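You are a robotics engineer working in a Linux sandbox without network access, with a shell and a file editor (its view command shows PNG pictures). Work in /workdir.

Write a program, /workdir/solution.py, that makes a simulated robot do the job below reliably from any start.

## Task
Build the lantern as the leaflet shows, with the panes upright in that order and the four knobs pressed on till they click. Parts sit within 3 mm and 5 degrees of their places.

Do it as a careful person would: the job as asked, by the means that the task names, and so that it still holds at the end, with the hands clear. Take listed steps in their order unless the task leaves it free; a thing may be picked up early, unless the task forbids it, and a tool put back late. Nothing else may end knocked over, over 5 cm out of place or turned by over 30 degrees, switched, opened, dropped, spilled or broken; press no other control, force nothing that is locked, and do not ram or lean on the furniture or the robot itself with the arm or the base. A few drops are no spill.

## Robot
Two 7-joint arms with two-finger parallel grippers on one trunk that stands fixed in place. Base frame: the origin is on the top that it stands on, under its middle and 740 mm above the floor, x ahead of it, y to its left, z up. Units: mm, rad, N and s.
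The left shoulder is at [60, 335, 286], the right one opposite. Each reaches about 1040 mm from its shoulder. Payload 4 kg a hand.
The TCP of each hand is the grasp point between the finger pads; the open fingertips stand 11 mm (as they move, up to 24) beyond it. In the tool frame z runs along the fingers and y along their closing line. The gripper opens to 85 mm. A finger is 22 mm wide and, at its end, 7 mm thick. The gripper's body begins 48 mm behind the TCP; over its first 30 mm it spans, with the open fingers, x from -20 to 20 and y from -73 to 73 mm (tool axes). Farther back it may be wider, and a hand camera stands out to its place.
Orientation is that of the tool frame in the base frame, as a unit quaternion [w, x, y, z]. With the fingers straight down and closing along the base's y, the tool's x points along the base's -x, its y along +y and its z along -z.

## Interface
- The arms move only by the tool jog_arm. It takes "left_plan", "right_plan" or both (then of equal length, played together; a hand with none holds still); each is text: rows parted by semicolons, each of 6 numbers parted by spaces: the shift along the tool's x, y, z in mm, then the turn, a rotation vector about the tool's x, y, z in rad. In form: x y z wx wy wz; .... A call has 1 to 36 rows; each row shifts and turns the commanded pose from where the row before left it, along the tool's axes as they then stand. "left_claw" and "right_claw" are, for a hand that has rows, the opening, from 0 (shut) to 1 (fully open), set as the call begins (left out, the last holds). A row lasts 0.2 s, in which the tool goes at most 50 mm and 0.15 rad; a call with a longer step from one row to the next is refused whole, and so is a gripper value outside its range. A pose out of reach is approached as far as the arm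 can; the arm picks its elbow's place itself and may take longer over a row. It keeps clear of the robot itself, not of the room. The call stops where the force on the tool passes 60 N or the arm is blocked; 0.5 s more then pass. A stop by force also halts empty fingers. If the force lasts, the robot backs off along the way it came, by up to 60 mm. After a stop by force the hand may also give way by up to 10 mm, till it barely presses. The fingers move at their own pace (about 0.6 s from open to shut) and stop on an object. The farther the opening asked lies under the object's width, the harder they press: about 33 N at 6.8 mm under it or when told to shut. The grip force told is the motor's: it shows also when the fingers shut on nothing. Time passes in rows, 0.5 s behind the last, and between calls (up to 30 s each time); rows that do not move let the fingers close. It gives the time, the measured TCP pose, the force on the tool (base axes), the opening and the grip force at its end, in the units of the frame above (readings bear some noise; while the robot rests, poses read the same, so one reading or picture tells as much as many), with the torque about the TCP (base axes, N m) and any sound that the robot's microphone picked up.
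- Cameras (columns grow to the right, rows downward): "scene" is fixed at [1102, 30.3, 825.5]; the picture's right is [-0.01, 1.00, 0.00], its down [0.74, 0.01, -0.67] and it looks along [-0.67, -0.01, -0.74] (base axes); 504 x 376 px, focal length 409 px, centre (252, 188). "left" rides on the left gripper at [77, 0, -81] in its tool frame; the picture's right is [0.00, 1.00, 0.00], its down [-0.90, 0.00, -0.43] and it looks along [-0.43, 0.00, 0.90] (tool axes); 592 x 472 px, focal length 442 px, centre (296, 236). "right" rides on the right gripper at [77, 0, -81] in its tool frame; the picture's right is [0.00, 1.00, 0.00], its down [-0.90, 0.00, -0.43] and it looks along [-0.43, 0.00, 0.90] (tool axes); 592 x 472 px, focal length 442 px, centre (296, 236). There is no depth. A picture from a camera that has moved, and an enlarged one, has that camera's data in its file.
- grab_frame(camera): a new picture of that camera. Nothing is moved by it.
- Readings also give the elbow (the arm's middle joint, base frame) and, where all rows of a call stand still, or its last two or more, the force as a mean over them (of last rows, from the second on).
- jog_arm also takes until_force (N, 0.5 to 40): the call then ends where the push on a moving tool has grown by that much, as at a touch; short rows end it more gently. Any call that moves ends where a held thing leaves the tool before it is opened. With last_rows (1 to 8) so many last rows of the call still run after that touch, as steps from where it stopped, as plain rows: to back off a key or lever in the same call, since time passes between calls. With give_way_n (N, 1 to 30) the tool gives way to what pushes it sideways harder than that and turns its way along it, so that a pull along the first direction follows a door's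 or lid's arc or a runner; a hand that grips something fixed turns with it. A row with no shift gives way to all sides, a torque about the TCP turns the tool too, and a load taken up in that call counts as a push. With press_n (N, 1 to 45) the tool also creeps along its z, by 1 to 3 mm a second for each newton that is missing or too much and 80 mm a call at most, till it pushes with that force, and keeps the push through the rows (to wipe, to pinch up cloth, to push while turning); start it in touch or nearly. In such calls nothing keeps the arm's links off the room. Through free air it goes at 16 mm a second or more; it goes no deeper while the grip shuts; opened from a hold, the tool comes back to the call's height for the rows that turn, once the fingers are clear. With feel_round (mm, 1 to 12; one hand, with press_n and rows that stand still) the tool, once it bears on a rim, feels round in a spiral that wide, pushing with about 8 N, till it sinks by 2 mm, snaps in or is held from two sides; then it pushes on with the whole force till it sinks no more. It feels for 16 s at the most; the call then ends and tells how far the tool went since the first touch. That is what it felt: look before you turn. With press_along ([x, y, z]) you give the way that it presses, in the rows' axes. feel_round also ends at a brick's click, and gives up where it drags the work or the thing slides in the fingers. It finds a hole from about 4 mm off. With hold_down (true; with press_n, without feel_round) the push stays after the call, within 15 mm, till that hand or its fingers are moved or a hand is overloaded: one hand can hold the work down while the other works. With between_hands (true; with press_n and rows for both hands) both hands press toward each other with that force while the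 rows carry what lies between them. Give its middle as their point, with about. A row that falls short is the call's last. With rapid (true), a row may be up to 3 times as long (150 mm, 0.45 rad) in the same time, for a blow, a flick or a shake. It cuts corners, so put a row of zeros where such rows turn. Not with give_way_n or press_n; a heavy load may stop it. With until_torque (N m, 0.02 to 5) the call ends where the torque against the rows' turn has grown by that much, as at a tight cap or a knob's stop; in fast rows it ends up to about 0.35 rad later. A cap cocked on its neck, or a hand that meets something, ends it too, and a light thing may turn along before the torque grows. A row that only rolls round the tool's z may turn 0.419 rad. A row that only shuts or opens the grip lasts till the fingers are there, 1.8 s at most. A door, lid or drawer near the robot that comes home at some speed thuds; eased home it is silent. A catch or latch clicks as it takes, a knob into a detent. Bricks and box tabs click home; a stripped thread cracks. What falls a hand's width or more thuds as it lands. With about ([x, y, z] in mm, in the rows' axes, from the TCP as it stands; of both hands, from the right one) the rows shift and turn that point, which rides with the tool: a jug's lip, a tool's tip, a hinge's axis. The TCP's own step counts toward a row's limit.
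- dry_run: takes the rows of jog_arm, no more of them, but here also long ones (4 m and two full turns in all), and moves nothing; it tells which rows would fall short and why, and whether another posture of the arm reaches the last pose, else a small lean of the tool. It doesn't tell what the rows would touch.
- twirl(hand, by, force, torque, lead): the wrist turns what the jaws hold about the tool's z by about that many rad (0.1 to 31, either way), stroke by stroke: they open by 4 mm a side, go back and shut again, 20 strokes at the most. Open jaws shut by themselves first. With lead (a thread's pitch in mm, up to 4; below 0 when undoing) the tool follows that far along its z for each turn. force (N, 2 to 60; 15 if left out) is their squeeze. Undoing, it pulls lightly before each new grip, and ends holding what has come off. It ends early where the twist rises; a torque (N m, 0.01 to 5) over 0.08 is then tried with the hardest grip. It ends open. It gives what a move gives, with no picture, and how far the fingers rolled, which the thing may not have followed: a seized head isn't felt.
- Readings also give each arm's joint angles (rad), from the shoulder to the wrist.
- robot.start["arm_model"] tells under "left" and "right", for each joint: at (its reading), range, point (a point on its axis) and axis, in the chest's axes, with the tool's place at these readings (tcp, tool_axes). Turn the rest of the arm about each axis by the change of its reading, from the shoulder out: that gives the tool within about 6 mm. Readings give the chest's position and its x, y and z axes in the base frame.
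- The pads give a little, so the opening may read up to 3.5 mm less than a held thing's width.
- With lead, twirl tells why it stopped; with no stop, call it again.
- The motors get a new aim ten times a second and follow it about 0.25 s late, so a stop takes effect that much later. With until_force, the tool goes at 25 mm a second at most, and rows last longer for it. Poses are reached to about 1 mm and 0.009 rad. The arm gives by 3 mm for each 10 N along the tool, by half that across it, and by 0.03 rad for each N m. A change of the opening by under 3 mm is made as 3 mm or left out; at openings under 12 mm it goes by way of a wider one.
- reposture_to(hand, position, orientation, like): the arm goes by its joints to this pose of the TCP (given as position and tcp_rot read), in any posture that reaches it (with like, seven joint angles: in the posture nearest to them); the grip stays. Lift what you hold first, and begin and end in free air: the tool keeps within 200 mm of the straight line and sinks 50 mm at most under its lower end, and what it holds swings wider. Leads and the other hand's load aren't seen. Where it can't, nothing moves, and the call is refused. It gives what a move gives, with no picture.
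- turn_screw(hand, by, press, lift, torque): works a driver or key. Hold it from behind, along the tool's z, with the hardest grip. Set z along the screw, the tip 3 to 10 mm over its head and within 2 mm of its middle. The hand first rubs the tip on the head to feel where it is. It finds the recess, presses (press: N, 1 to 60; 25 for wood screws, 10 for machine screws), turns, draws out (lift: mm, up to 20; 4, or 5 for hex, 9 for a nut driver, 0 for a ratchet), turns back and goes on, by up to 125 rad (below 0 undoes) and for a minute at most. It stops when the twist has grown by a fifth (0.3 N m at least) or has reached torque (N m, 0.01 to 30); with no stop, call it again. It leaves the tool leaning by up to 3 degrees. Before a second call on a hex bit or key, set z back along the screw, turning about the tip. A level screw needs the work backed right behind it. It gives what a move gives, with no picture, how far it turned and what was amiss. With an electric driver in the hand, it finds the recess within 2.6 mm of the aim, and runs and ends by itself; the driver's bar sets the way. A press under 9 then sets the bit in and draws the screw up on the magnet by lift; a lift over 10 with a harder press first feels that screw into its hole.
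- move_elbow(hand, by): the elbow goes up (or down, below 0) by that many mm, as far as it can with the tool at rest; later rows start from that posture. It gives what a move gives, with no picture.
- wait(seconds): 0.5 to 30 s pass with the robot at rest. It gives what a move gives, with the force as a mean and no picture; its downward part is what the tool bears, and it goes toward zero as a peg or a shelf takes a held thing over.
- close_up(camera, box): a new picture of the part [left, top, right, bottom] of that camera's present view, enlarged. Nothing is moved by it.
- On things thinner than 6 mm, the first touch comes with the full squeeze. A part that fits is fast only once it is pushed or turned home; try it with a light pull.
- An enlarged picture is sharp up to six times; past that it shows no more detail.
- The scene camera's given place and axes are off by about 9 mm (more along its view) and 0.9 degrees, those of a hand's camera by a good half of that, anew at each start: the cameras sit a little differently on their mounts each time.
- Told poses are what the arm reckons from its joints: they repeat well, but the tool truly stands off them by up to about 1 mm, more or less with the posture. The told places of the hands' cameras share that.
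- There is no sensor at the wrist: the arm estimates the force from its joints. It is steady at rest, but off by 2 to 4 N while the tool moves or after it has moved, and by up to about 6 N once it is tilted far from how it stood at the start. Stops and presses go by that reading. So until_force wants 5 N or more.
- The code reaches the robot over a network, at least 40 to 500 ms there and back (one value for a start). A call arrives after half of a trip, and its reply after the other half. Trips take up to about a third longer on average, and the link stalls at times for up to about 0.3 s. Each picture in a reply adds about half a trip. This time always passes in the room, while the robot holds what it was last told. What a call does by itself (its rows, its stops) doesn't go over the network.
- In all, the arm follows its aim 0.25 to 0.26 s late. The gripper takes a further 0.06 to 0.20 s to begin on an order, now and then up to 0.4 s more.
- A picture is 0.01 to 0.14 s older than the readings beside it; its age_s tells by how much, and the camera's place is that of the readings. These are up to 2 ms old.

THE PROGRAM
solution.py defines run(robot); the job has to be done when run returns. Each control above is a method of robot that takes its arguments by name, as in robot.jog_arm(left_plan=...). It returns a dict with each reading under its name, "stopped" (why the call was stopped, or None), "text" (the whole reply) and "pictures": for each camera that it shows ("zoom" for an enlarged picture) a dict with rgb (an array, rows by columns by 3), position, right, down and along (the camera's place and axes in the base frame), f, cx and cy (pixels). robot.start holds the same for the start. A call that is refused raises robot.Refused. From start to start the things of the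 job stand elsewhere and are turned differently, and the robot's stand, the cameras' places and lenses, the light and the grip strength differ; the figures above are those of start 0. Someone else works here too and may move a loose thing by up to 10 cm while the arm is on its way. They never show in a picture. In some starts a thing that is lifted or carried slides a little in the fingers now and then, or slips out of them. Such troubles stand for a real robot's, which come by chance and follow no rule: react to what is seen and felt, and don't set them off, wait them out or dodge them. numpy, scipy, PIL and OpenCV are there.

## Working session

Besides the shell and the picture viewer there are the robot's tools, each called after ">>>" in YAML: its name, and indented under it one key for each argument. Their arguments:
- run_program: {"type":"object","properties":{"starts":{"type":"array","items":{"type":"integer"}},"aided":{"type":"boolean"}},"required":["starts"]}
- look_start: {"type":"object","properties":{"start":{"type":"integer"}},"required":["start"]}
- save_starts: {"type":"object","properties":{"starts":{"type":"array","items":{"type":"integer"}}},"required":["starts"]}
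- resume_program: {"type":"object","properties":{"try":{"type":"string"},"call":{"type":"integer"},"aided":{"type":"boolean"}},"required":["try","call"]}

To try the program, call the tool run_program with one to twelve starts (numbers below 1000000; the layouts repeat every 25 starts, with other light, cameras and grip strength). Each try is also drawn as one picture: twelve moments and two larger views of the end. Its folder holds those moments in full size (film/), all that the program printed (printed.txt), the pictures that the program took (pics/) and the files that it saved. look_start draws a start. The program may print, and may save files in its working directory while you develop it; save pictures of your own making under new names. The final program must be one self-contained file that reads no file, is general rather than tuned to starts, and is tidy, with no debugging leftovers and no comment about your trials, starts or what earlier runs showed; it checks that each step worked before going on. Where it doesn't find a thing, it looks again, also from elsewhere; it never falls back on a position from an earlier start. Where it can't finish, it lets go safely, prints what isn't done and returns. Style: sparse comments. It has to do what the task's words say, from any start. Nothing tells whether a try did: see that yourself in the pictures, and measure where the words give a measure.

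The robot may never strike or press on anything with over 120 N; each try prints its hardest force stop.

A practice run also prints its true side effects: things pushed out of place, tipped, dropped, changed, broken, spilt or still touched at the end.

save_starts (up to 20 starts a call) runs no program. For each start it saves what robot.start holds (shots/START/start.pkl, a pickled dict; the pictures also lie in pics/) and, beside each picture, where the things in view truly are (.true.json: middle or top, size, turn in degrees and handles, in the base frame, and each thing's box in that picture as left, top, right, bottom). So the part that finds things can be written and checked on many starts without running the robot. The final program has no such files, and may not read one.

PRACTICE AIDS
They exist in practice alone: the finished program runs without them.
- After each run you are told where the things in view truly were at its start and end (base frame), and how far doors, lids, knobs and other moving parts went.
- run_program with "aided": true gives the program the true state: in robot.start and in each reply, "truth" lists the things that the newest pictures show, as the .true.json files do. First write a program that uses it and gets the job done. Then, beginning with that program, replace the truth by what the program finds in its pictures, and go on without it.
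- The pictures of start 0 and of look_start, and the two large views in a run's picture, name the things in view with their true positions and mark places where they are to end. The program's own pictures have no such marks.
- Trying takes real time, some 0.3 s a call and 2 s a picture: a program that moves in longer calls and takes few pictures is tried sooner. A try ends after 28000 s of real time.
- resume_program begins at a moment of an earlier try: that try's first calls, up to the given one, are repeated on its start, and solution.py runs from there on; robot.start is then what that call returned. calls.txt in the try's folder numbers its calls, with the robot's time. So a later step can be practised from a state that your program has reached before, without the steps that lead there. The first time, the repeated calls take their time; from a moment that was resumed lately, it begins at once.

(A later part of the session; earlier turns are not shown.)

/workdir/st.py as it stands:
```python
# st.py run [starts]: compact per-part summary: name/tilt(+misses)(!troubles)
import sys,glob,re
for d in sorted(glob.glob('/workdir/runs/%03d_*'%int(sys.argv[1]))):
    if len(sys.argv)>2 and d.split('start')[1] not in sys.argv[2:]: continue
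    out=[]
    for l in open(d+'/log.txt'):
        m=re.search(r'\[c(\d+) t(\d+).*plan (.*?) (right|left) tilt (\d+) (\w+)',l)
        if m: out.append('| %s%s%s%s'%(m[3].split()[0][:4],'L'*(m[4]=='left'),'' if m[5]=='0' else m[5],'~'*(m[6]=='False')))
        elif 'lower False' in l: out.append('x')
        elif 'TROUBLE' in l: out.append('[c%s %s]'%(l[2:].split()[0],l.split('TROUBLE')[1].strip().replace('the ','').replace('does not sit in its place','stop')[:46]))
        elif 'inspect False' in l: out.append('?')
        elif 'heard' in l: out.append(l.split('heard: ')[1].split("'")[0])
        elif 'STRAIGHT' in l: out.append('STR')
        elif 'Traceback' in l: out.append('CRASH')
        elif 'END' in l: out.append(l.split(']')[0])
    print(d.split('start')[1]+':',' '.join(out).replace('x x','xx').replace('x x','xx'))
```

>>> run_program:
  starts: [117,119,120,121,123,140,9,22,2]

```text
start 117: the program ran to its end; ended at 1035 s after 611 calls; force stops 0; side effects: none; picture: runs/023_start117/film.png
truly, at the start (base frame, mm): lantern base middle [522.0, -218.0, 10.0], turned 9.0 degrees; battery tealight middle [351.0, -260.0, 34.0], turned -51.0 degrees; lantern post middle [172.0, -135.0, 69.0], turned 0.0 degrees; lantern post middle [224.0, -135.0, 69.0], turned 0.0 degrees; lantern post middle [276.0, -135.0, 69.0], turned 0.0 degrees; lantern post middle [328.0, -135.0, 69.0], turned 0.0 degrees; blossom pane middle [660.0, -192.0, 59.0], turned 7.0 degrees; sun pane middle [673.0, -307.0, 59.0], turned 7.0 degrees; leaf pane middle [654.0, -134.0, 59.0], turned 7.0 degrees; snowflake pane middle [667.0, -249.0, 59.0], turned 7.0 degrees; lantern frame middle [867.0, -287.0, 13.0], turned 172.0 degrees; lantern knob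 middle [169.0, -32.0, 9.0], turned 45.0 degrees; lantern knob middle [176.0, -294.0, 27.0], turned 178.0 degrees; lantern leaflet middle [477.0, 53.0, 133.0], turned 0.0 degrees; lantern pane board middle [738.0, -211.0, 13.0], turned 7.0 degrees; lantern post board middle [250.0, -210.0, 8.0], turned 0.0 degrees
truly, at the end (base frame, mm): lantern base middle [522.0, -218.0, 10.0], turned 9.0 degrees; lantern post middle [557.0, -170.0, 73.0], turned -171.0 degrees; lantern post middle [474.0, -183.0, 73.0], turned -81.0 degrees; lantern post middle [570.0, -253.0, 73.0], turned 99.0 degrees; lantern post middle [487.0, -266.0, 73.0], turned 8.0 degrees; blossom pane middle [528.0, -259.0, 70.0], turned 9.0 degrees; sun pane middle [564.0, -211.0, 70.0], turned 99.0 degrees; leaf pane middle [516.0, -176.0, 70.0], turned 9.0 degrees; snowflake pane middle [481.0, -224.0, 70.0], turned 99.0 degrees; lantern frame middle [522.0, -218.0, 125.0], turned -171.0 degrees; lantern knob middle [570.0, -253.0, 141.0], turned -136.0 degrees; lantern knob middle [474.0, -183.0, 141.0], turned -151.0 degrees; lantern knob middle [487.0, -266.0, 141.0], turned 142.0 degrees; lantern knob middle [557.0, -170.0, 141.0], turned -120.0 degrees
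The lantern is built.

start 119: the program ran to its end; ended at 1465 s after 859 calls; force stops 0; side effects: none; picture: runs/023_start119/film.png
truly, at the start (base frame, mm): lantern base middle [533.0, -196.0, 10.0], turned -34.0 degrees; battery tealight middle [428.0, -215.0, 24.0], turned 7.0 degrees; lantern post middle [222.0, -135.0, 69.0], turned 0.0 degrees; lantern post middle [274.0, -135.0, 69.0], turned 0.0 degrees; lantern post middle [326.0, -135.0, 69.0], turned 0.0 degrees; lantern post middle [378.0, -135.0, 69.0], turned 0.0 degrees; blossom pane middle [751.0, -171.0, 59.0], turned 1.0 degrees; sun pane middle [753.0, -287.0, 59.0], turned 1.0 degrees; leaf pane middle [750.0, -114.0, 59.0], turned 1.0 degrees; snowflake pane middle [752.0, -229.0, 59.0], turned 1.0 degrees; lantern frame middle [895.0, -180.0, 14.0], turned -128.0 degrees; lantern knob middle [255.0, -264.0, 27.0], turned 121.0 degrees; lantern knob middle [291.0, -316.0, 27.0], turned 20.0 degrees; lantern knob middle [210.0, -178.0, 27.0], turned -132.0 degrees; lantern leaflet middle [546.0, 50.0, 133.0], turned -1.0 degrees; lantern post board middle [300.0, -210.0, 8.0], turned 0.0 degrees
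truly, at the end (base frame, mm): lantern base middle [515.0, -197.0, 10.0], turned -45.0 degrees; battery tealight middle [515.0, -196.0, 33.0], turned 12.0 degrees; lantern post middle [574.0, -196.0, 73.0], turned 135.0 degrees; lantern post middle [515.0, -137.0, 73.0], turned -135.0 degrees; lantern post middle [455.0, -197.0, 73.0], turned -45.0 degrees; lantern post middle [515.0, -256.0, 73.0], turned 45.0 degrees; blossom pane middle [485.0, -167.0, 70.0], turned 45.0 degrees; sun pane middle [485.0, -227.0, 70.0], turned -45.0 degrees; leaf pane middle [545.0, -227.0, 70.0], turned 45.0 degrees; lantern frame middle [514.0, -197.0, 125.0], turned -135.0 degrees; lantern knob middle [515.0, -256.0, 141.0], turned 117.0 degrees; lantern knob middle [515.0, -137.0, 141.0], turned 38.0 degrees; lantern knob middle [574.0, -196.0, 141.0], turned -165.0 degrees; lantern knob middle [455.0, -197.0, 141.0], turned -167.0 degrees
The lantern is built.

start 120: the program ran to its end; ended at 1127 s after 591 calls; force stops 0; side effects: none; picture: runs/023_start120/film.png
truly, at the start (base frame, mm): lantern base middle [472.0, -206.0, 10.0], turned -4.0 degrees; battery tealight middle [380.0, -205.0, 24.0], turned 136.0 degrees; lantern post middle [177.0, -128.0, 69.0], turned -3.0 degrees; lantern post middle [229.0, -131.0, 69.0], turned -3.0 degrees; lantern post middle [281.0, -134.0, 69.0], turned -3.0 degrees; lantern post middle [333.0, -137.0, 69.0], turned -3.0 degrees; blossom pane middle [683.0, -164.0, 59.0], turned -5.0 degrees; sun pane middle [673.0, -280.0, 59.0], turned -5.0 degrees; leaf pane middle [689.0, -106.0, 59.0], turned -5.0 degrees; snowflake pane middle [678.0, -222.0, 59.0], turned -5.0 degrees; lantern frame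 middle [801.0, -190.0, 14.0], turned 9.0 degrees; lantern knob middle [165.0, -40.0, 11.0], turned -154.0 degrees; lantern knob middle [96.0, -216.0, 11.0], turned -39.0 degrees; lantern knob middle [270.0, -261.0, 27.0], turned -155.0 degrees; lantern knob middle [253.0, -213.0, 27.0], turned 169.0 degrees; lantern leaflet middle [477.0, 50.0, 133.0], turned 0.0 degrees
truly, at the end (base frame, mm): lantern base middle [472.0, -206.0, 10.0], turned -3.0 degrees; battery tealight middle [472.0, -206.0, 33.0], turned -170.0 degrees; lantern post middle [517.0, -166.0, 73.0], turned 177.0 degrees; lantern post middle [433.0, -161.0, 73.0], turned -93.0 degrees; lantern post middle [512.0, -250.0, 73.0], turned 87.0 degrees; lantern post middle [428.0, -245.0, 73.0], turned -3.0 degrees; blossom pane middle [470.0, -247.0, 70.0], turned -4.0 degrees; sun pane middle [514.0, -208.0, 70.0], turned 86.0 degrees; leaf pane middle [475.0, -164.0, 70.0], turned -3.0 degrees; snowflake pane middle [430.0, -203.0, 70.0], turned 87.0 degrees; lantern frame middle [472.0, -206.0, 125.0], turned -3.0 degrees; lantern knob middle [517.0, -166.0, 141.0], turned 148.0 degrees; lantern knob middle [511.0, -250.0, 141.0], turned -175.0 degrees; lantern knob middle [433.0, -161.0, 141.0], turned -150.0 degrees; lantern knob middle [428.0, -245.0, 141.0], turned 160.0 degrees
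The lantern is built.

start 121: the program ran to its end; ended at 854 s after 557 calls; force stops 0; side effects: none; picture: runs/023_start121/film.png
truly, at the start (base frame, mm): lantern base middle [407.0, 101.0, 10.0], turned 39.0 degrees; battery tealight middle [317.0, -101.0, 34.0], turned -109.0 degrees; lantern post middle [146.0, -115.0, 69.0], turned 45.0 degrees; lantern post middle [183.0, -79.0, 69.0], turned 45.0 degrees; lantern post middle [220.0, -42.0, 69.0], turned 45.0 degrees; lantern post middle [257.0, -5.0, 69.0], turned 45.0 degrees; blossom pane middle [542.0, 208.0, 59.0], turned 37.0 degrees; sun pane middle [612.0, 115.0, 59.0], turned 37.0 degrees; leaf pane middle [508.0, 254.0, 59.0], turned 37.0 degrees; snowflake pane middle [577.0, 161.0, 59.0], turned 37.0 degrees; lantern frame middle [754.0, 238.0, 14.0], turned 112.0 degrees; lantern knob middle [260.0, -127.0, 27.0], turned 26.0 degrees; lantern knob middle [278.0, -275.0, 11.0], turned 164.0 degrees; lantern knob middle [278.0, -183.0, 27.0], turned 3.0 degrees; lantern knob middle [325.0, -250.0, 11.0], turned -165.0 degrees; lantern leaflet middle [221.0, 215.0, 133.0], turned 40.0 degrees
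truly, at the end (base frame, mm): lantern base middle [407.0, 101.0, 10.0], turned 39.0 degrees; lantern post middle [413.0, 160.0, 73.0], turned -140.0 degrees; lantern post middle [348.0, 107.0, 73.0], turned -51.0 degrees; lantern post middle [467.0, 95.0, 73.0], turned 129.0 degrees; lantern post middle [402.0, 42.0, 73.0], turned 40.0 degrees; blossom pane middle [434.0, 69.0, 70.0], turned 39.0 degrees; sun pane middle [440.0, 128.0, 70.0], turned 129.0 degrees; leaf pane middle [381.0, 133.0, 70.0], turned 40.0 degrees; snowflake pane middle [375.0, 74.0, 70.0], turned 129.0 degrees; lantern frame middle [408.0, 101.0, 125.0], turned 130.0 degrees; lantern knob middle [402.0, 42.0, 141.0], turned 30.0 degrees; lantern knob middle [413.0, 160.0, 141.0], turned -154.0 degrees; lantern knob middle [467.0, 95.0, 141.0], turned 26.0 degrees; lantern knob middle [348.0, 107.0, 141.0], turned -89.0 degrees
The lantern is built.

start 123: the program ran to its end; ended at 1594 s after 923 calls; force stops 0; side effects: none; picture: runs/023_start123/film.png
truly, at the start (base frame, mm): lantern base middle [420.0, -32.0, 10.0], turned 43.0 degrees; battery tealight middle [317.0, -154.0, 34.0], turned -103.0 degrees; lantern post middle [142.0, -171.0, 69.0], turned 44.0 degrees; lantern post middle [179.0, -134.0, 69.0], turned 44.0 degrees; lantern post middle [216.0, -98.0, 69.0], turned 44.0 degrees; lantern post middle [253.0, -62.0, 69.0], turned 44.0 degrees; blossom pane middle [539.0, 137.0, 59.0], turned 38.0 degrees; sun pane middle [611.0, 46.0, 59.0], turned 38.0 degrees; leaf pane middle [503.0, 182.0, 59.0], turned 38.0 degrees; snowflake pane middle [575.0, 91.0, 59.0], turned 38.0 degrees; lantern frame middle [732.0, 169.0, 14.0],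 turned -108.0 degrees; lantern knob middle [152.0, -337.0, 9.0], turned -41.0 degrees; lantern knob middle [284.0, -280.0, 27.0], turned -1.0 degrees; lantern knob middle [344.0, -301.0, 11.0], turned 14.0 degrees; lantern leaflet middle [249.0, 162.0, 133.0], turned 45.0 degrees; lantern pane board middle [615.0, 162.0, 13.0], turned 38.0 degrees
truly, at the end (base frame, mm): lantern base middle [420.0, -32.0, 10.0], turned 43.0 degrees; lantern post middle [422.0, 27.0, 73.0], turned -137.0 degrees; lantern post middle [480.0, -34.0, 73.0], turned 133.0 degrees; lantern post middle [361.0, -30.0, 73.0], turned -47.0 degrees; lantern post middle [418.0, -92.0, 73.0], turned 43.0 degrees; blossom pane middle [392.0, -1.0, 70.0], turned 43.0 degrees; sun pane middle [389.0, -61.0, 70.0], turned -47.0 degrees; leaf pane middle [449.0, -63.0, 70.0], turned 43.0 degrees; snowflake pane middle [451.0, -3.0, 70.0], turned -46.0 degrees; lantern frame middle [420.0, -32.0, 125.0], turned 133.0 degrees; lantern knob middle [480.0, -34.0, 141.0], turned 45.0 degrees; lantern knob middle [422.0, 27.0, 141.0], turned 26.0 degrees; lantern knob middle [418.0, -92.0, 141.0], turned 43.0 degrees; lantern knob middle [360.0, -30.0, 141.0], turned 100.0 degrees
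The lantern is built.

start 140: the program ran to its end; ended at 920 s after 538 calls; force stops 0; side effects: none; picture: runs/023_start140/film.png
truly, at the start (base frame, mm): lantern base middle [415.0, 83.0, 10.0], turned 52.0 degrees; battery tealight middle [282.0, -57.0, 34.0], turned -70.0 degrees; lantern post middle [146.0, -115.0, 69.0], turned 45.0 degrees; lantern post middle [183.0, -79.0, 69.0], turned 45.0 degrees; lantern post middle [220.0, -42.0, 69.0], turned 45.0 degrees; lantern post middle [257.0, -5.0, 69.0], turned 45.0 degrees; blossom pane middle [532.0, 201.0, 59.0], turned 50.0 degrees; sun pane middle [621.0, 126.0, 59.0], turned 50.0 degrees; leaf pane middle [488.0, 238.0, 59.0], turned 50.0 degrees; snowflake pane middle [577.0, 163.0, 59.0], turned 50.0 degrees; lantern frame middle [632.0, 288.0, 14.0], turned -104.0 degrees; lantern knob middle [367.0, -199.0, 11.0], turned 2.0 degrees; lantern knob middle [311.0, -225.0, 27.0], turned -47.0 degrees; lantern knob middle [204.0, -123.0, 27.0], turned 122.0 degrees; lantern leaflet middle [254.0, 242.0, 133.0], turned 44.0 degrees; lantern post board middle [255.0, -113.0, 8.0], turned 45.0 degrees
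truly, at the end (base frame, mm): lantern base middle [416.0, 83.0, 10.0], turned 52.0 degrees; lantern post middle [408.0, 142.0, 73.0], turned -128.0 degrees; lantern post middle [475.0, 90.0, 73.0], turned 142.0 degrees; lantern post middle [357.0, 75.0, 73.0], turned -38.0 degrees; lantern post middle [423.0, 24.0, 73.0], turned 52.0 degrees; blossom pane middle [383.0, 109.0, 70.0], turned 52.0 degrees; sun pane middle [390.0, 50.0, 70.0], turned -38.0 degrees; leaf pane middle [449.0, 57.0, 70.0], turned 52.0 degrees; snowflake pane middle [441.0, 116.0, 70.0], turned -38.0 degrees; lantern frame middle [416.0, 82.0, 125.0], turned -128.0 degrees; lantern knob middle [408.0, 142.0, 141.0], turned 91.0 degrees; lantern knob middle [423.0, 24.0, 141.0], turned -31.0 degrees; lantern knob middle [475.0, 90.0, 141.0], turned 108.0 degrees; lantern knob middle [356.0, 75.0, 141.0], turned 68.0 degrees
The lantern is built.

start 9: the program ran to its end; ended at 1090 s after 625 calls; force stops 0; side effects: none; picture: runs/023_start9/film.png
truly, at the start (base frame, mm): lantern base middle [478.0, -180.0, 10.0], turned -20.0 degrees; battery tealight middle [429.0, -263.0, 13.0], turned -45.0 degrees; lantern post middle [172.0, -135.0, 69.0], turned 0.0 degrees; lantern post middle [224.0, -135.0, 69.0], turned 0.0 degrees; lantern post middle [276.0, -135.0, 69.0], turned 0.0 degrees; lantern post middle [328.0, -135.0, 69.0], turned 0.0 degrees; blossom pane middle [691.0, -177.0, 59.0], turned -16.0 degrees; sun pane middle [658.0, -288.0, 59.0], turned -16.0 degrees; leaf pane middle [707.0, -121.0, 59.0], turned -16.0 degrees; snowflake pane middle [675.0, -233.0, 59.0], turned -16.0 degrees; lantern frame middle [848.0, -269.0, 14.0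], turned -95.0 degrees; lantern knob middle [198.0, -263.0, 27.0], turned 68.0 degrees; lantern knob middle [214.0, -201.0, 27.0], turned 43.0 degrees; lantern knob middle [265.0, -199.0, 27.0], turned -103.0 degrees; lantern leaflet middle [477.0, 54.0, 133.0], turned 1.0 degrees; lantern post board middle [250.0, -210.0, 8.0], turned 0.0 degrees
truly, at the end (base frame, mm): lantern base middle [478.0, -180.0, 10.0], turned -20.0 degrees; battery tealight middle [478.0, -181.0, 33.0], turned -36.0 degrees; lantern post middle [452.0, -127.0, 73.0], turned -110.0 degrees; lantern post middle [532.0, -155.0, 73.0], turned 161.0 degrees; lantern post middle [504.0, -234.0, 73.0], turned 71.0 degrees; lantern post middle [424.0, -206.0, 73.0], turned -20.0 degrees; blossom pane middle [464.0, -220.0, 70.0], turned -20.0 degrees; sun pane middle [517.0, -194.0, 70.0], turned 71.0 degrees; leaf pane middle [492.0, -140.0, 70.0], turned -20.0 degrees; snowflake pane middle [438.0, -166.0, 70.0], turned 71.0 degrees; lantern frame middle [478.0, -180.0, 125.0], turned -110.0 degrees; lantern knob middle [424.0, -206.0, 141.0], turned 62.0 degrees; lantern knob middle [452.0, -127.0, 141.0], turned 77.0 degrees; lantern knob middle [504.0, -234.0, 141.0], turned 11.0 degrees; lantern knob middle [532.0, -155.0, 141.0], turned -120.0 degrees
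The lantern is built.

start 22: the program ran to its end; ended at 1020 s after 585 calls; force stops 0; side effects: none; picture: runs/023_start22/film.png
truly, at the start (base frame, mm): lantern base middle [534.0, -175.0, 10.0], turned -12.0 degrees; battery tealight middle [395.0, -179.0, 18.0], turned 92.0 degrees; lantern post middle [175.0, -117.0, 69.0], turned -1.0 degrees; lantern post middle [227.0, -118.0, 69.0], turned -1.0 degrees; lantern post middle [279.0, -119.0, 69.0], turned -1.0 degrees; lantern post middle [331.0, -119.0, 69.0], turned -1.0 degrees; blossom pane middle [706.0, -174.0, 59.0], turned -1.0 degrees; sun pane middle [705.0, -290.0, 59.0], turned -1.0 degrees; leaf pane middle [707.0, -116.0, 59.0], turned -1.0 degrees; snowflake pane middle [706.0, -232.0, 59.0], turned -1.0 degrees; lantern frame middle [841.0, -151.0, 14.0], turned 1.0 degrees; lantern knob middle [148.0, -162.0, 27.0], turned -149.0 degrees; lantern knob middle [198.0, -193.0, 27.0], turned 170.0 degrees; lantern knob middle [236.0, -349.0, 11.0], turned -60.0 degrees; lantern knob middle [59.0, -239.0, 9.0], turned -102.0 degrees; lantern leaflet middle [500.0, 50.0, 133.0], turned 0.0 degrees
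truly, at the end (base frame, mm): lantern base middle [534.0, -175.0, 10.0], turned -13.0 degrees; lantern post middle [585.0, -144.0, 73.0], turned 167.0 degrees; lantern post middle [503.0, -124.0, 73.0], turned -103.0 degrees; lantern post middle [566.0, -225.0, 73.0], turned 77.0 degrees; lantern post middle [484.0, -206.0, 73.0], turned -13.0 degrees; blossom pane middle [525.0, -216.0, 70.0], turned -13.0 degrees; sun pane middle [575.0, -184.0, 70.0], turned 77.0 degrees; leaf pane middle [544.0, -134.0, 70.0], turned -13.0 degrees; snowflake pane middle [493.0, -165.0, 70.0], turned 77.0 degrees; lantern frame middle [534.0, -175.0, 125.0], turned -13.0 degrees; lantern knob middle [503.0, -124.0, 141.0], turned 171.0 degrees; lantern knob middle [484.0, -206.0, 141.0], turned 143.0 degrees; lantern knob middle [566.0, -225.0, 141.0], turned -9.0 degrees; lantern knob middle [585.0, -144.0, 141.0], turned -124.0 degrees
The lantern is built.

start 2: the program ran to its end; ended at 1187 s after 651 calls; force stops 0; side effects: none; picture: runs/023_start2/film.png
truly, at the start (base frame, mm): lantern base middle [485.0, -158.0, 10.0], turned 27.0 degrees; battery tealight middle [343.0, -237.0, 34.0], turned -92.0 degrees; lantern post middle [172.0, -135.0, 69.0], turned 0.0 degrees; lantern post middle [224.0, -135.0, 69.0], turned 0.0 degrees; lantern post middle [276.0, -135.0, 69.0], turned 0.0 degrees; lantern post middle [328.0, -135.0, 69.0], turned 0.0 degrees; blossom pane middle [666.0, -180.0, 59.0], turned 3.0 degrees; sun pane middle [672.0, -296.0, 59.0], turned 3.0 degrees; leaf pane middle [664.0, -122.0, 59.0], turned 3.0 degrees; snowflake pane middle [669.0, -238.0, 59.0], turned 3.0 degrees; lantern frame middle [854.0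, -296.0, 13.0], turned 74.0 degrees; lantern knob middle [136.0, -340.0, 9.0], turned 130.0 degrees; lantern knob middle [180.0, -199.0, 27.0], turned -159.0 degrees; lantern knob middle [224.0, -358.0, 11.0], turned 165.0 degrees; lantern leaflet middle [533.0, 41.0, 133.0], turned 0.0 degrees; lantern post board middle [250.0, -210.0, 8.0], turned 0.0 degrees
truly, at the end (base frame, mm): lantern base middle [485.0, -159.0, 10.0], turned 27.0 degrees; lantern post middle [504.0, -102.0, 73.0], turned -153.0 degrees; lantern post middle [542.0, -177.0, 73.0], turned 117.0 degrees; lantern post middle [429.0, -141.0, 73.0], turned -63.0 degrees; lantern post middle [468.0, -216.0, 73.0], turned 27.0 degrees; blossom pane middle [466.0, -122.0, 70.0], turned 27.0 degrees; sun pane middle [448.0, -178.0, 70.0], turned -63.0 degrees; leaf pane middle [505.0, -197.0, 70.0], turned 27.0 degrees; snowflake pane middle [523.0, -140.0, 70.0], turned -63.0 degrees; lantern frame middle [486.0, -159.0, 125.0], turned 117.0 degrees; lantern knob middle [542.0, -177.0, 141.0], turned -21.0 degrees; lantern knob middle [504.0, -102.0, 141.0], turned -145.0 degrees; lantern knob middle [429.0, -141.0, 141.0], turned -178.0 degrees; lantern knob middle [467.0, -216.0, 141.0], turned -145.0 degrees
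The lantern is built.
```

```bash
cd /workdir; python3 st.py 23
```

```text
117: | teal | post x | post | post x STR | post8 | blos | sun | leaf | snow | fram30 [c352 frame is no longer where it was seen] | fram30 | knob38 snap | knob8 snap | knob30 x snap | knob8~ [c539 knob stop] STR | knob82 [c567 knob stop] | knob38 snap [c611 t1035 v194
119: STR | teal7 | post STR | post | post | post | blos7 | sun7 | leaf15 thud [c286 leaf pane slipped out of fingers] | leaf8 [c304 fingers did not get round leaf pane] | leaf [c322 fingers did not get round leaf pane] | leaf97 [c350 fingers did not close well on leaf pane] ? ? ? | leaf97 [c420 fingers did not close well on leaf pane] | leaf90 [c445 right arm found no free way] [c461 leaf pane stop] | leaf38 ? ? ? thud [c521 leaf pane slipped out of fingers] | leaf90 [c548 right arm did not arrive (None)] [c562 leaf pane stop] | leaf30 [c598 base was not where it had been seen] | snow7 | fram38 | knob snap | knob15 xxx snap | knob15 snap | knob15 [c809 knob is no longer where it was seen] | knob8 snap [c859 t1464 v247
120: | teal7 [c61 tealight slipped out of fingers] | teal7 | post | post STR | post | post8 | blos | sun | leaf | snow | fram15 | knob15 snap STR | knob snap | knob15 snap | knob30~ [c525 knob stop] | knob90 [c550 knob stop] | knob38 snap [c591 t1127 v181
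121: | teal | post | post | post | post8 | blos15 | sun7 | leaf15 | snow7 | framL [c360 frame slipped out of fingers] | framL | knob snap | knob8 snap | knob8 snap | knob15 snap [c557 t854 v177
123: | teal [c52 tealight is no longer where it was seen] ? ? STR STR ? ? ? | tealL128 [c142 tealight is no longer where it was seen] | tealL135 [c158 tealight is no longer where it was seen] | tealL135 [c174 tealight is no longer where it was seen] [c194 tealight lies where no hand can take it] [c203 tealight lies where no hand can take it] [c212 tealight lies where no hand can take it] ? ? ? ? ? | tealL135 [c278 tealight is no longer where it was seen] | tealL135 [c303 tealight is no longer where it was seen] | tealL135 [c319 tealight is no longer where it was seen] | tealL142 [c335 tealight is no longer where it was seen] ? | tealL75 [c366 tealight is no longer where it was seen] ? ? ? ? | teal8 | post x | post | post8 STR | post15 | blos | sun | leaf7 | snow | framL | knob15 [c777 knob has shifted in fingers] snap | knob STR snap | knob23 snap | knob38 snap [c923 t1594 v288
140: | teal | post | post | post | post8 | blos7 x | sun15 | leaf7 | snow7 | framL | knob snap | knob15 snap | knob8 snap | knob8 snap [c538 t920 v174
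2: | teal | post | post | post | post8 x | blos | sun | leaf | snow | fram30 | knob23 snap | knob23 snap | knobL105 [c479 fingers did not get round knob] | knobL105 [c500 fingers did not get round knob] | knob120 STR [c533 knob has shifted in fingers] [c542 knob stop] | knob90 [c567 knob stop] | knob45 snap | knob snap [c651 t1186 v202
22: ? ? | teal52 | post | post | post | post7 | blos | sun | leaf7 | snow | fram22 | knob15 snap | knob15 snap | knob23 snap | knob128 [c503 right arm found no free way] | knob128 STR [c516 right arm found no free way] | knob38~ [c543 knob stop] | knob30 snap [c585 t1020 v182
9: | teal135 [c69 tealight stop] | teal97 [c95 tealight stop] | teal | post | post | post [c215 post has shifted in fingers] | post8 [c249 post slipped out of fingers] | post52 [c283 post stop] STR | post | blos | sun | leaf7 | snow | fram22 | knob8 snap | knob15 snap STR | knob23 snap | knob23 snap [c625 t1090 v195
```

```bash
cd /workdir; cat seg.sh; cat show.py; ./seg.sh 23 123 40 215 'inspect|TROUBLE|plan|sightings|find' 210 | head -60
```

```text
#!/bin/bash
# seg.sh run start c0 c1 pattern
awk -v a=$3 -v b=$4 '{c=substr($1,3)+0} c>=a&&c<=b' /workdir/runs/$(printf %03d $1)_start$2/log.txt | grep "$5" | sed 's/ t[0-9]* / /; s/  */ /g; s/\[ /[/g; s/ \]/]/g; s/ drift.*//' | cut -c1-${6:-150}
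# show.py run start cols width views... (view[:worldview]; 'n-' = no overlay)
from core import *
n,s,cols,w=map(int,sys.argv[1:5]); ims=[]
for a in sys.argv[5:]:
    i=int(a.rstrip('-').split(':')[0]); v=load_run(n,s,[i])[0]
    j=int(a.split(':')[1]) if ':' in a else i
    u=load_run(n,s,[j])[0]
    if u.camera.name==v.camera.name: v.camera.mount=u.mount
    im=draw(v,[] if a.endswith('-') else world(u),k=max(1,w/v.size[0])); cv2.putText(im,a,(3,16),0,.6,(255,0,255),2); ims.append(im)
mont(ims,'v/a.png',cols,w,int(w*.8))
```

View /workdir/runs/023_start123/film.png

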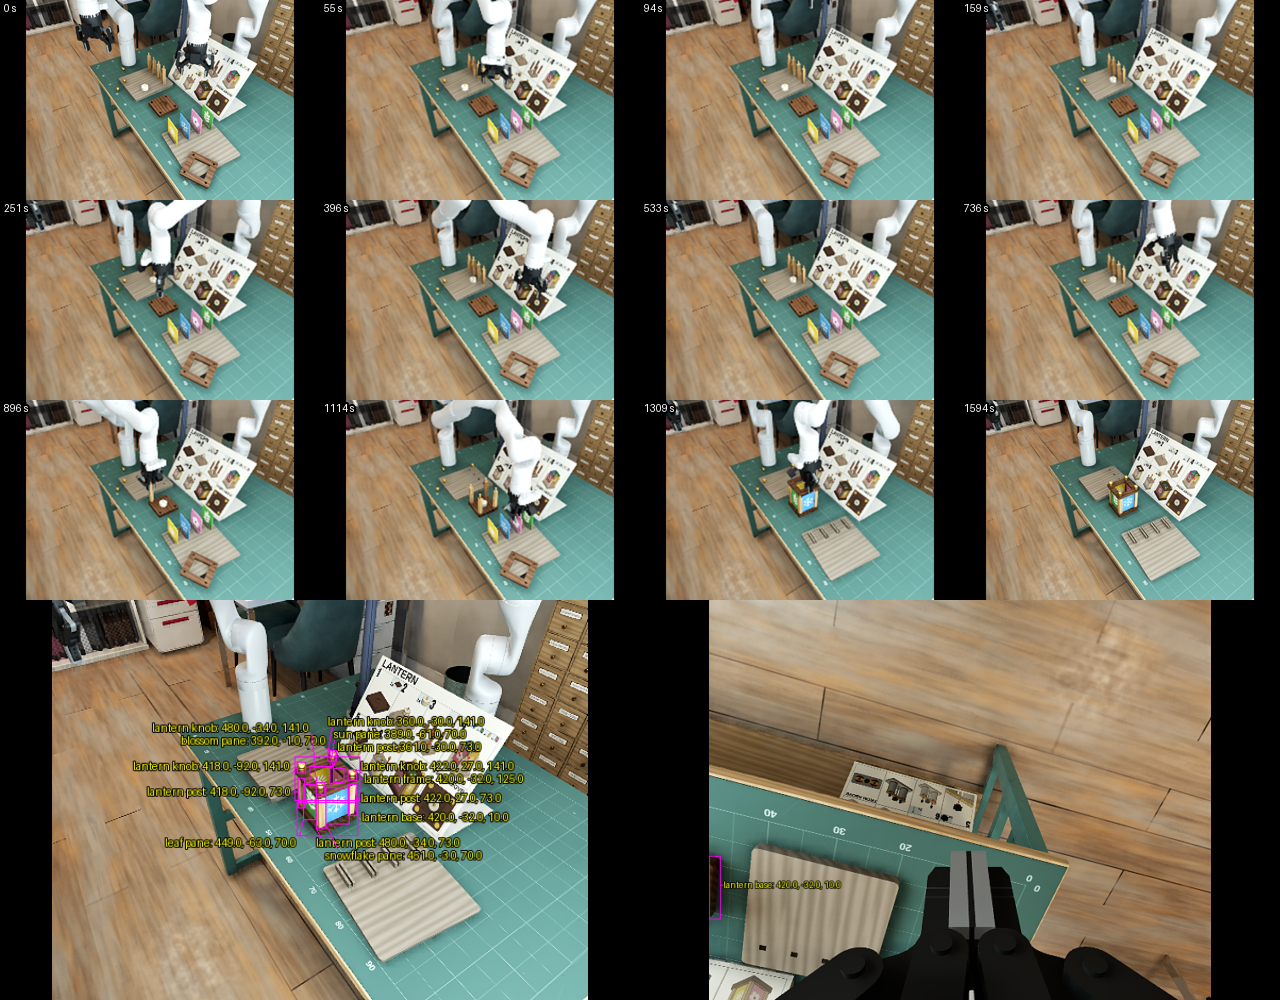

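```bash
cd /workdir; ./seg.sh 23 123 40 215 'inspect\|TROUBLE\|plan\|sight' 200 | head -60; cat dev_log.py | head -60
```

```text
[c43 v12] inspect True post rack c[250.7 -168.5 65.8] yaw44.2 lean0.0/0
[c43 v12] sightings ['tealight c[317.8 -152.4 31.1] yaw-109.4 lean0.0/0']
[c43 v12] sightings ['knob c[345.1 -301.5 11.3] yaw-20.9 lean140.0/-111', 'knob c[285.4 -279. 30.7] yaw91.6 lean0.0/0', 'knob c[100.7 -161.5 27.3] yaw-55.1 lean140.0/-145', 'knob c[153.5 -330.9 11.3] 
[c49 v14] inspect True tealight c[317.3 -152.9 31.3] yaw-111.3 lean0.0/178
[c49 v14] plan tealight right tilt 0 True [-0. 0. 29.38] 51 [312.52 0.6 45.56 0. 0. 0.07] cost 1 [] cpu 28
[c52 v15] TROUBLE the tealight is no longer where it was seen
[c67 v20] inspect False tealight c[354.5 -109.1 26.3] yaw48.8 lean115.8/51
[c67 v20] inspect False tealight c[354.5 -109.1 26.3] yaw48.8 lean115.8/51
[c67 v20] sightings []
[c81 v22] sightings ['tealight c[445.7 -20.7 24.3] yaw-47.9 lean140.0/-138', 'tealight c[622.9 31.8 18.3] yaw-136.7 lean90.0/133']
[c90 v25] inspect False tealight c[445.7 -20.7 24.3] yaw-47.9 lean140.0/-138
[c108 v31] inspect False tealight c[670. 64. 29.1] yaw-137.5 lean72.8/128
[c108 v31] inspect False tealight c[670. 64. 29.1] yaw-137.5 lean72.8/128
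[c109 v32] sightings ['tealight c[443.1 280.2 43.6] yaw-46.5 lean45.0/-137', 'tealight c[341. 343.9 32.6] yaw-136.1 lean45.0/134']
[c118 v35] inspect True tealight c[442.2 248.9 18.3] yaw137.3 lean85.3/-135
[c118 v35] plan tealight left tilt 128 True [-16.1 0. 1.8] 51 [504.32 0.25 32.59 -0.59 0.52 0.45] cost 31 [] cpu 55
[c142 v42] TROUBLE the tealight is no longer where it was seen
[c153 v45] inspect True tealight c[441.3 247.6 17.4] yaw135.6 lean89.8/-134
[c153 v45] plan tealight left tilt 135 True [-15.82 0. 5.08] 51 [512.25 0.25 32.63 -0.6 0.57 0.43] cost 28 [] cpu 60
[c158 v46] TROUBLE the tealight is no longer where it was seen
[c169 v49] inspect True tealight c[440.9 248.4 15.3] yaw132.9 lean91.0/-137
[c169 v49] plan tealight left tilt 135 True [-17.95 0. 2.95] 51 [516.21 0.24 32.73 -0.57 0.57 0.4] cost 28 [] cpu 65
[c174 v50] TROUBLE the tealight is no longer where it was seen
[c194 v56] inspect True tealight c[443.4 247.1 19.7] yaw47.3 lean104.1/134
[c194 v56] inspect True tealight c[443.4 247.1 19.7] yaw47.3 lean104.1/134
[c194 v56] TROUBLE the tealight lies where no hand can take it
[c203 v59] inspect True tealight c[445.1 248.2 19.9] yaw47.0 lean103.3/134
[c203 v59] TROUBLE the tealight lies where no hand can take it
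[c212 v62] inspect True tealight c[445.5 248.8 19.8] yaw47.0 lean103.4/134
[c212 v62] TROUBLE the tealight lies where no hand can take it
import pickle, time
np.set_printoptions(suppress=True, linewidth=200, precision=2)
_views = []
_LOG = open('log.txt', 'w')
_state = {'truth': None, 'calls': 0, 't': 0}
def note(*a):
    print('[c%d t%.0f v%d]' % (_state['calls'], _state['t'], len(_views) - 1), *a, file=_LOG, flush=True)
def _keep(view, extra=None):
    P = view.told
    pic = dict(position=P.p, right=P.x, down=P.y, along=P.z, f=view.f, cx=view.middle[0] + .5, cy=view.middle[1] + .5)
    pickle.dump(dict(pic=pic, png=cv2.imencode('.png', view.rgb)[1], cam=view.camera.name, mount=(view.camera.mount.p, view.camera.mount.R), truth=_state['truth'], extra=extra,
                     blockers=[(s.kind, s.pose.p, s.pose.R, s.half) for s in view.blockers]), open('view%03d.pkl' % len(_views), 'wb'))
    view.number = len(_views)
    _views.append(0)
def desc(t): return 'None' if t is None else '%s c%s yaw%.1f lean%.1f/%.0f'%(t.shape.name,t.centre.round(1),bearing(t.pose.x)/DEG,t.lean/DEG,bearing(t.pose.z)/DEG)
def hook(owner, name, after):
    f = owner[name] if isinstance(owner, dict) else getattr(owner, name)
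    def g(*a, **k):
        r = f(*a, **k); after(r, *a, **k); return r
    owner.__setitem__(name, g) if isinstance(owner, dict) else setattr(owner, name, g)
def _world():
    b = _state['bench']
    return dict(things=[(t.shape.name, t.pose.p, t.pose.R, t in b.built, t is b.arm.load) for t in b.things], tool=(b.arm.tool.p, b.arm.tool.R), width=b.arm.width, call=_state['calls'])
hook(Bench, '__init__', lambda r, b, *a: _state.update(bench=b))
hook(Arm, 'look', lambda v, *a, **k: _keep(v, _world()))
hook(Bench, 'overview', lambda v, *a, **k: _keep(v, _world()))
hook(globals(), 'likeliest', lambda r, g, v, o: g and g[0].shape is not LEAFLET and note('  likeliest', len(g), desc(r[0]), round(r[1], 2), r[0] and round(filled(r[0], v, o), 2)))
hook(globals(), 'calibrate', lambda r, c, t, *a: note('  calibrate', r, c.mount.p, rotvec(c.mount.R) / DEG, desc(t[0])))
hook(globals(), 'align', lambda r, v, *a: r or note('  align failed'))
hook(Bench, 'add_leaflet', lambda r, b, v: note('leaflet', len(v), desc(r)))
hook(Bench, 'straighten', lambda r, b, t: r and note('STRAIGHTENED', t))
hook(Bench, 'inspect', lambda r, b, t, *a, **k: note('inspect', r, desc(t)))
hook(Bench, 'sightings', lambda r, *a, **k: note('sightings', [desc(t) for t in r[:4]]))
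hook(Arm, 'travel', lambda r, a, g, *x, **k: r or note('  no way to', a.chain.polar(g)))
hook(Trouble, '__init__', lambda r, e, *a: note('TROUBLE', *a))
class Spy:
    def __init__(s, robot): s.r = robot; s.start = robot.start; s.Refused = robot.Refused
    def __getattr__(s, n):
        def call(**k):
            _state['calls'] += 1
            r = getattr(s.r, n)(**k)
            _state['t'] = r.get('t', _state['t'])
            if r.get('truth'): _state['truth'] = r['truth']
            odd = [l for l in r['text'].split('\n') if not l.startswith(('t:', 'left_', 'right_', 'chest', 'left joints', 'right joints', 'taken', 'every row', 'stops so far')) and 'of its own' not in l]
            if odd or r['stopped']: note('   ', n, str(r['stopped']).replace('the force on the tool changed by as much as was asked; the commanded pose now lies on the row\'s line, as far along as the tool got', 'touch'), [o[:230] for o in odd if str(r['stopped']) not in o])
            return r
        return call
```

```bash
cd /workdir; python3 show.py 23 123 4 330 15- 16- 17- 18- 19- 20- 21- 22- 32- 33:36 34:36 35:36; ./seg.sh 23 123 52 120 'likeliest' 200 | head -40
```

```text
[c58 v17] likeliest 3 tealight c[344.5 -117.9 26.] yaw48.7 lean61.8/-135 0.19 0.46
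[c58 v17] likeliest 3 tealight c[352.6 -107.8 25.2] yaw48.8 lean117.3/46 0.2 0.48
[c58 v17] likeliest 3 tealight c[354.1 -108.6 26.9] yaw48.8 lean115.5/51 0.22 0.48
[c58 v17] likeliest 3 tealight c[354.5 -109.1 26.3] yaw48.8 lean115.8/51 0.21 0.48
[c67 v20] likeliest 3 tealight c[353.4 -105.7 26.1] yaw49.6 lean107.8/44 0.34 0.23
[c67 v20] likeliest 3 tealight c[353.2 -105.7 25.6] yaw49.6 lean107.8/44 0.35 0.23
[c67 v20] likeliest 3 tealight c[353.2 -105.7 25.6] yaw49.6 lean107.8/44 0.34 0.23
[c67 v20] likeliest 3 tealight c[353.2 -105.7 25.6] yaw49.6 lean107.8/44 0.35 0.23
[c90 v25] likeliest 3 tealight c[447.8 -17. 27.] yaw-47.4 lean131.8/-137 0.33 0.07
[c90 v25] likeliest 3 tealight c[454.7 -10.1 41.3] yaw-46.4 lean48.1/45 0.31 0.07
[c90 v25] likeliest 3 tealight c[454.7 -10.1 41.3] yaw-46.4 lean48.1/45 0.31 0.07
[c90 v25] likeliest 3 tealight c[452.3 -11.2 40.2] yaw-47.4 lean48.1/43 0.31 0.07
[c99 v28] likeliest 3 tealight c[670.1 61.2 29.] yaw-137.5 lean73.4/128 0.45 0.84
[c99 v28] likeliest 3 tealight c[669.7 64.1 28.1] yaw-137.4 lean72.7/128 0.42 0.99
[c99 v28] likeliest 3 tealight c[670.1 64. 29.] yaw-137.7 lean73.0/128 0.42 0.98
[c99 v28] likeliest 3 tealight c[670. 64. 29.1] yaw-137.5 lean72.8/128 0.43 0.98
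[c108 v31] likeliest 3 tealight c[709.1 80.5 19.6] yaw47.7 lean105.0/-52 0.34 0.74
[c108 v31] likeliest 3 tealight c[709.1 80.5 19.6] yaw47.7 lean105.0/-52 0.34 0.74
[c108 v31] likeliest 3 tealight c[709.1 80.5 19.6] yaw47.7 lean105.0/-52 0.34 0.74
[c108 v31] likeliest 3 tealight c[709.1 80.5 19.6] yaw47.7 lean105.0/-52 0.34 0.74
[c118 v35] likeliest 3 tealight c[452.2 259. 17.3] yaw137.3 lean94.6/45 0.45 0.85
[c118 v35] likeliest 3 tealight c[442.3 249.5 19.6] yaw137.2 lean83.5/-136 0.5 0.9
[c118 v35] likeliest 3 tealight c[442.2 248.9 18.3] yaw137.3 lean85.3/-135 0.54 0.93
[c118 v35] likeliest 3 tealight c[442.2 248.9 18.3] yaw137.3 lean85.3/-135 0.54 0.93
```

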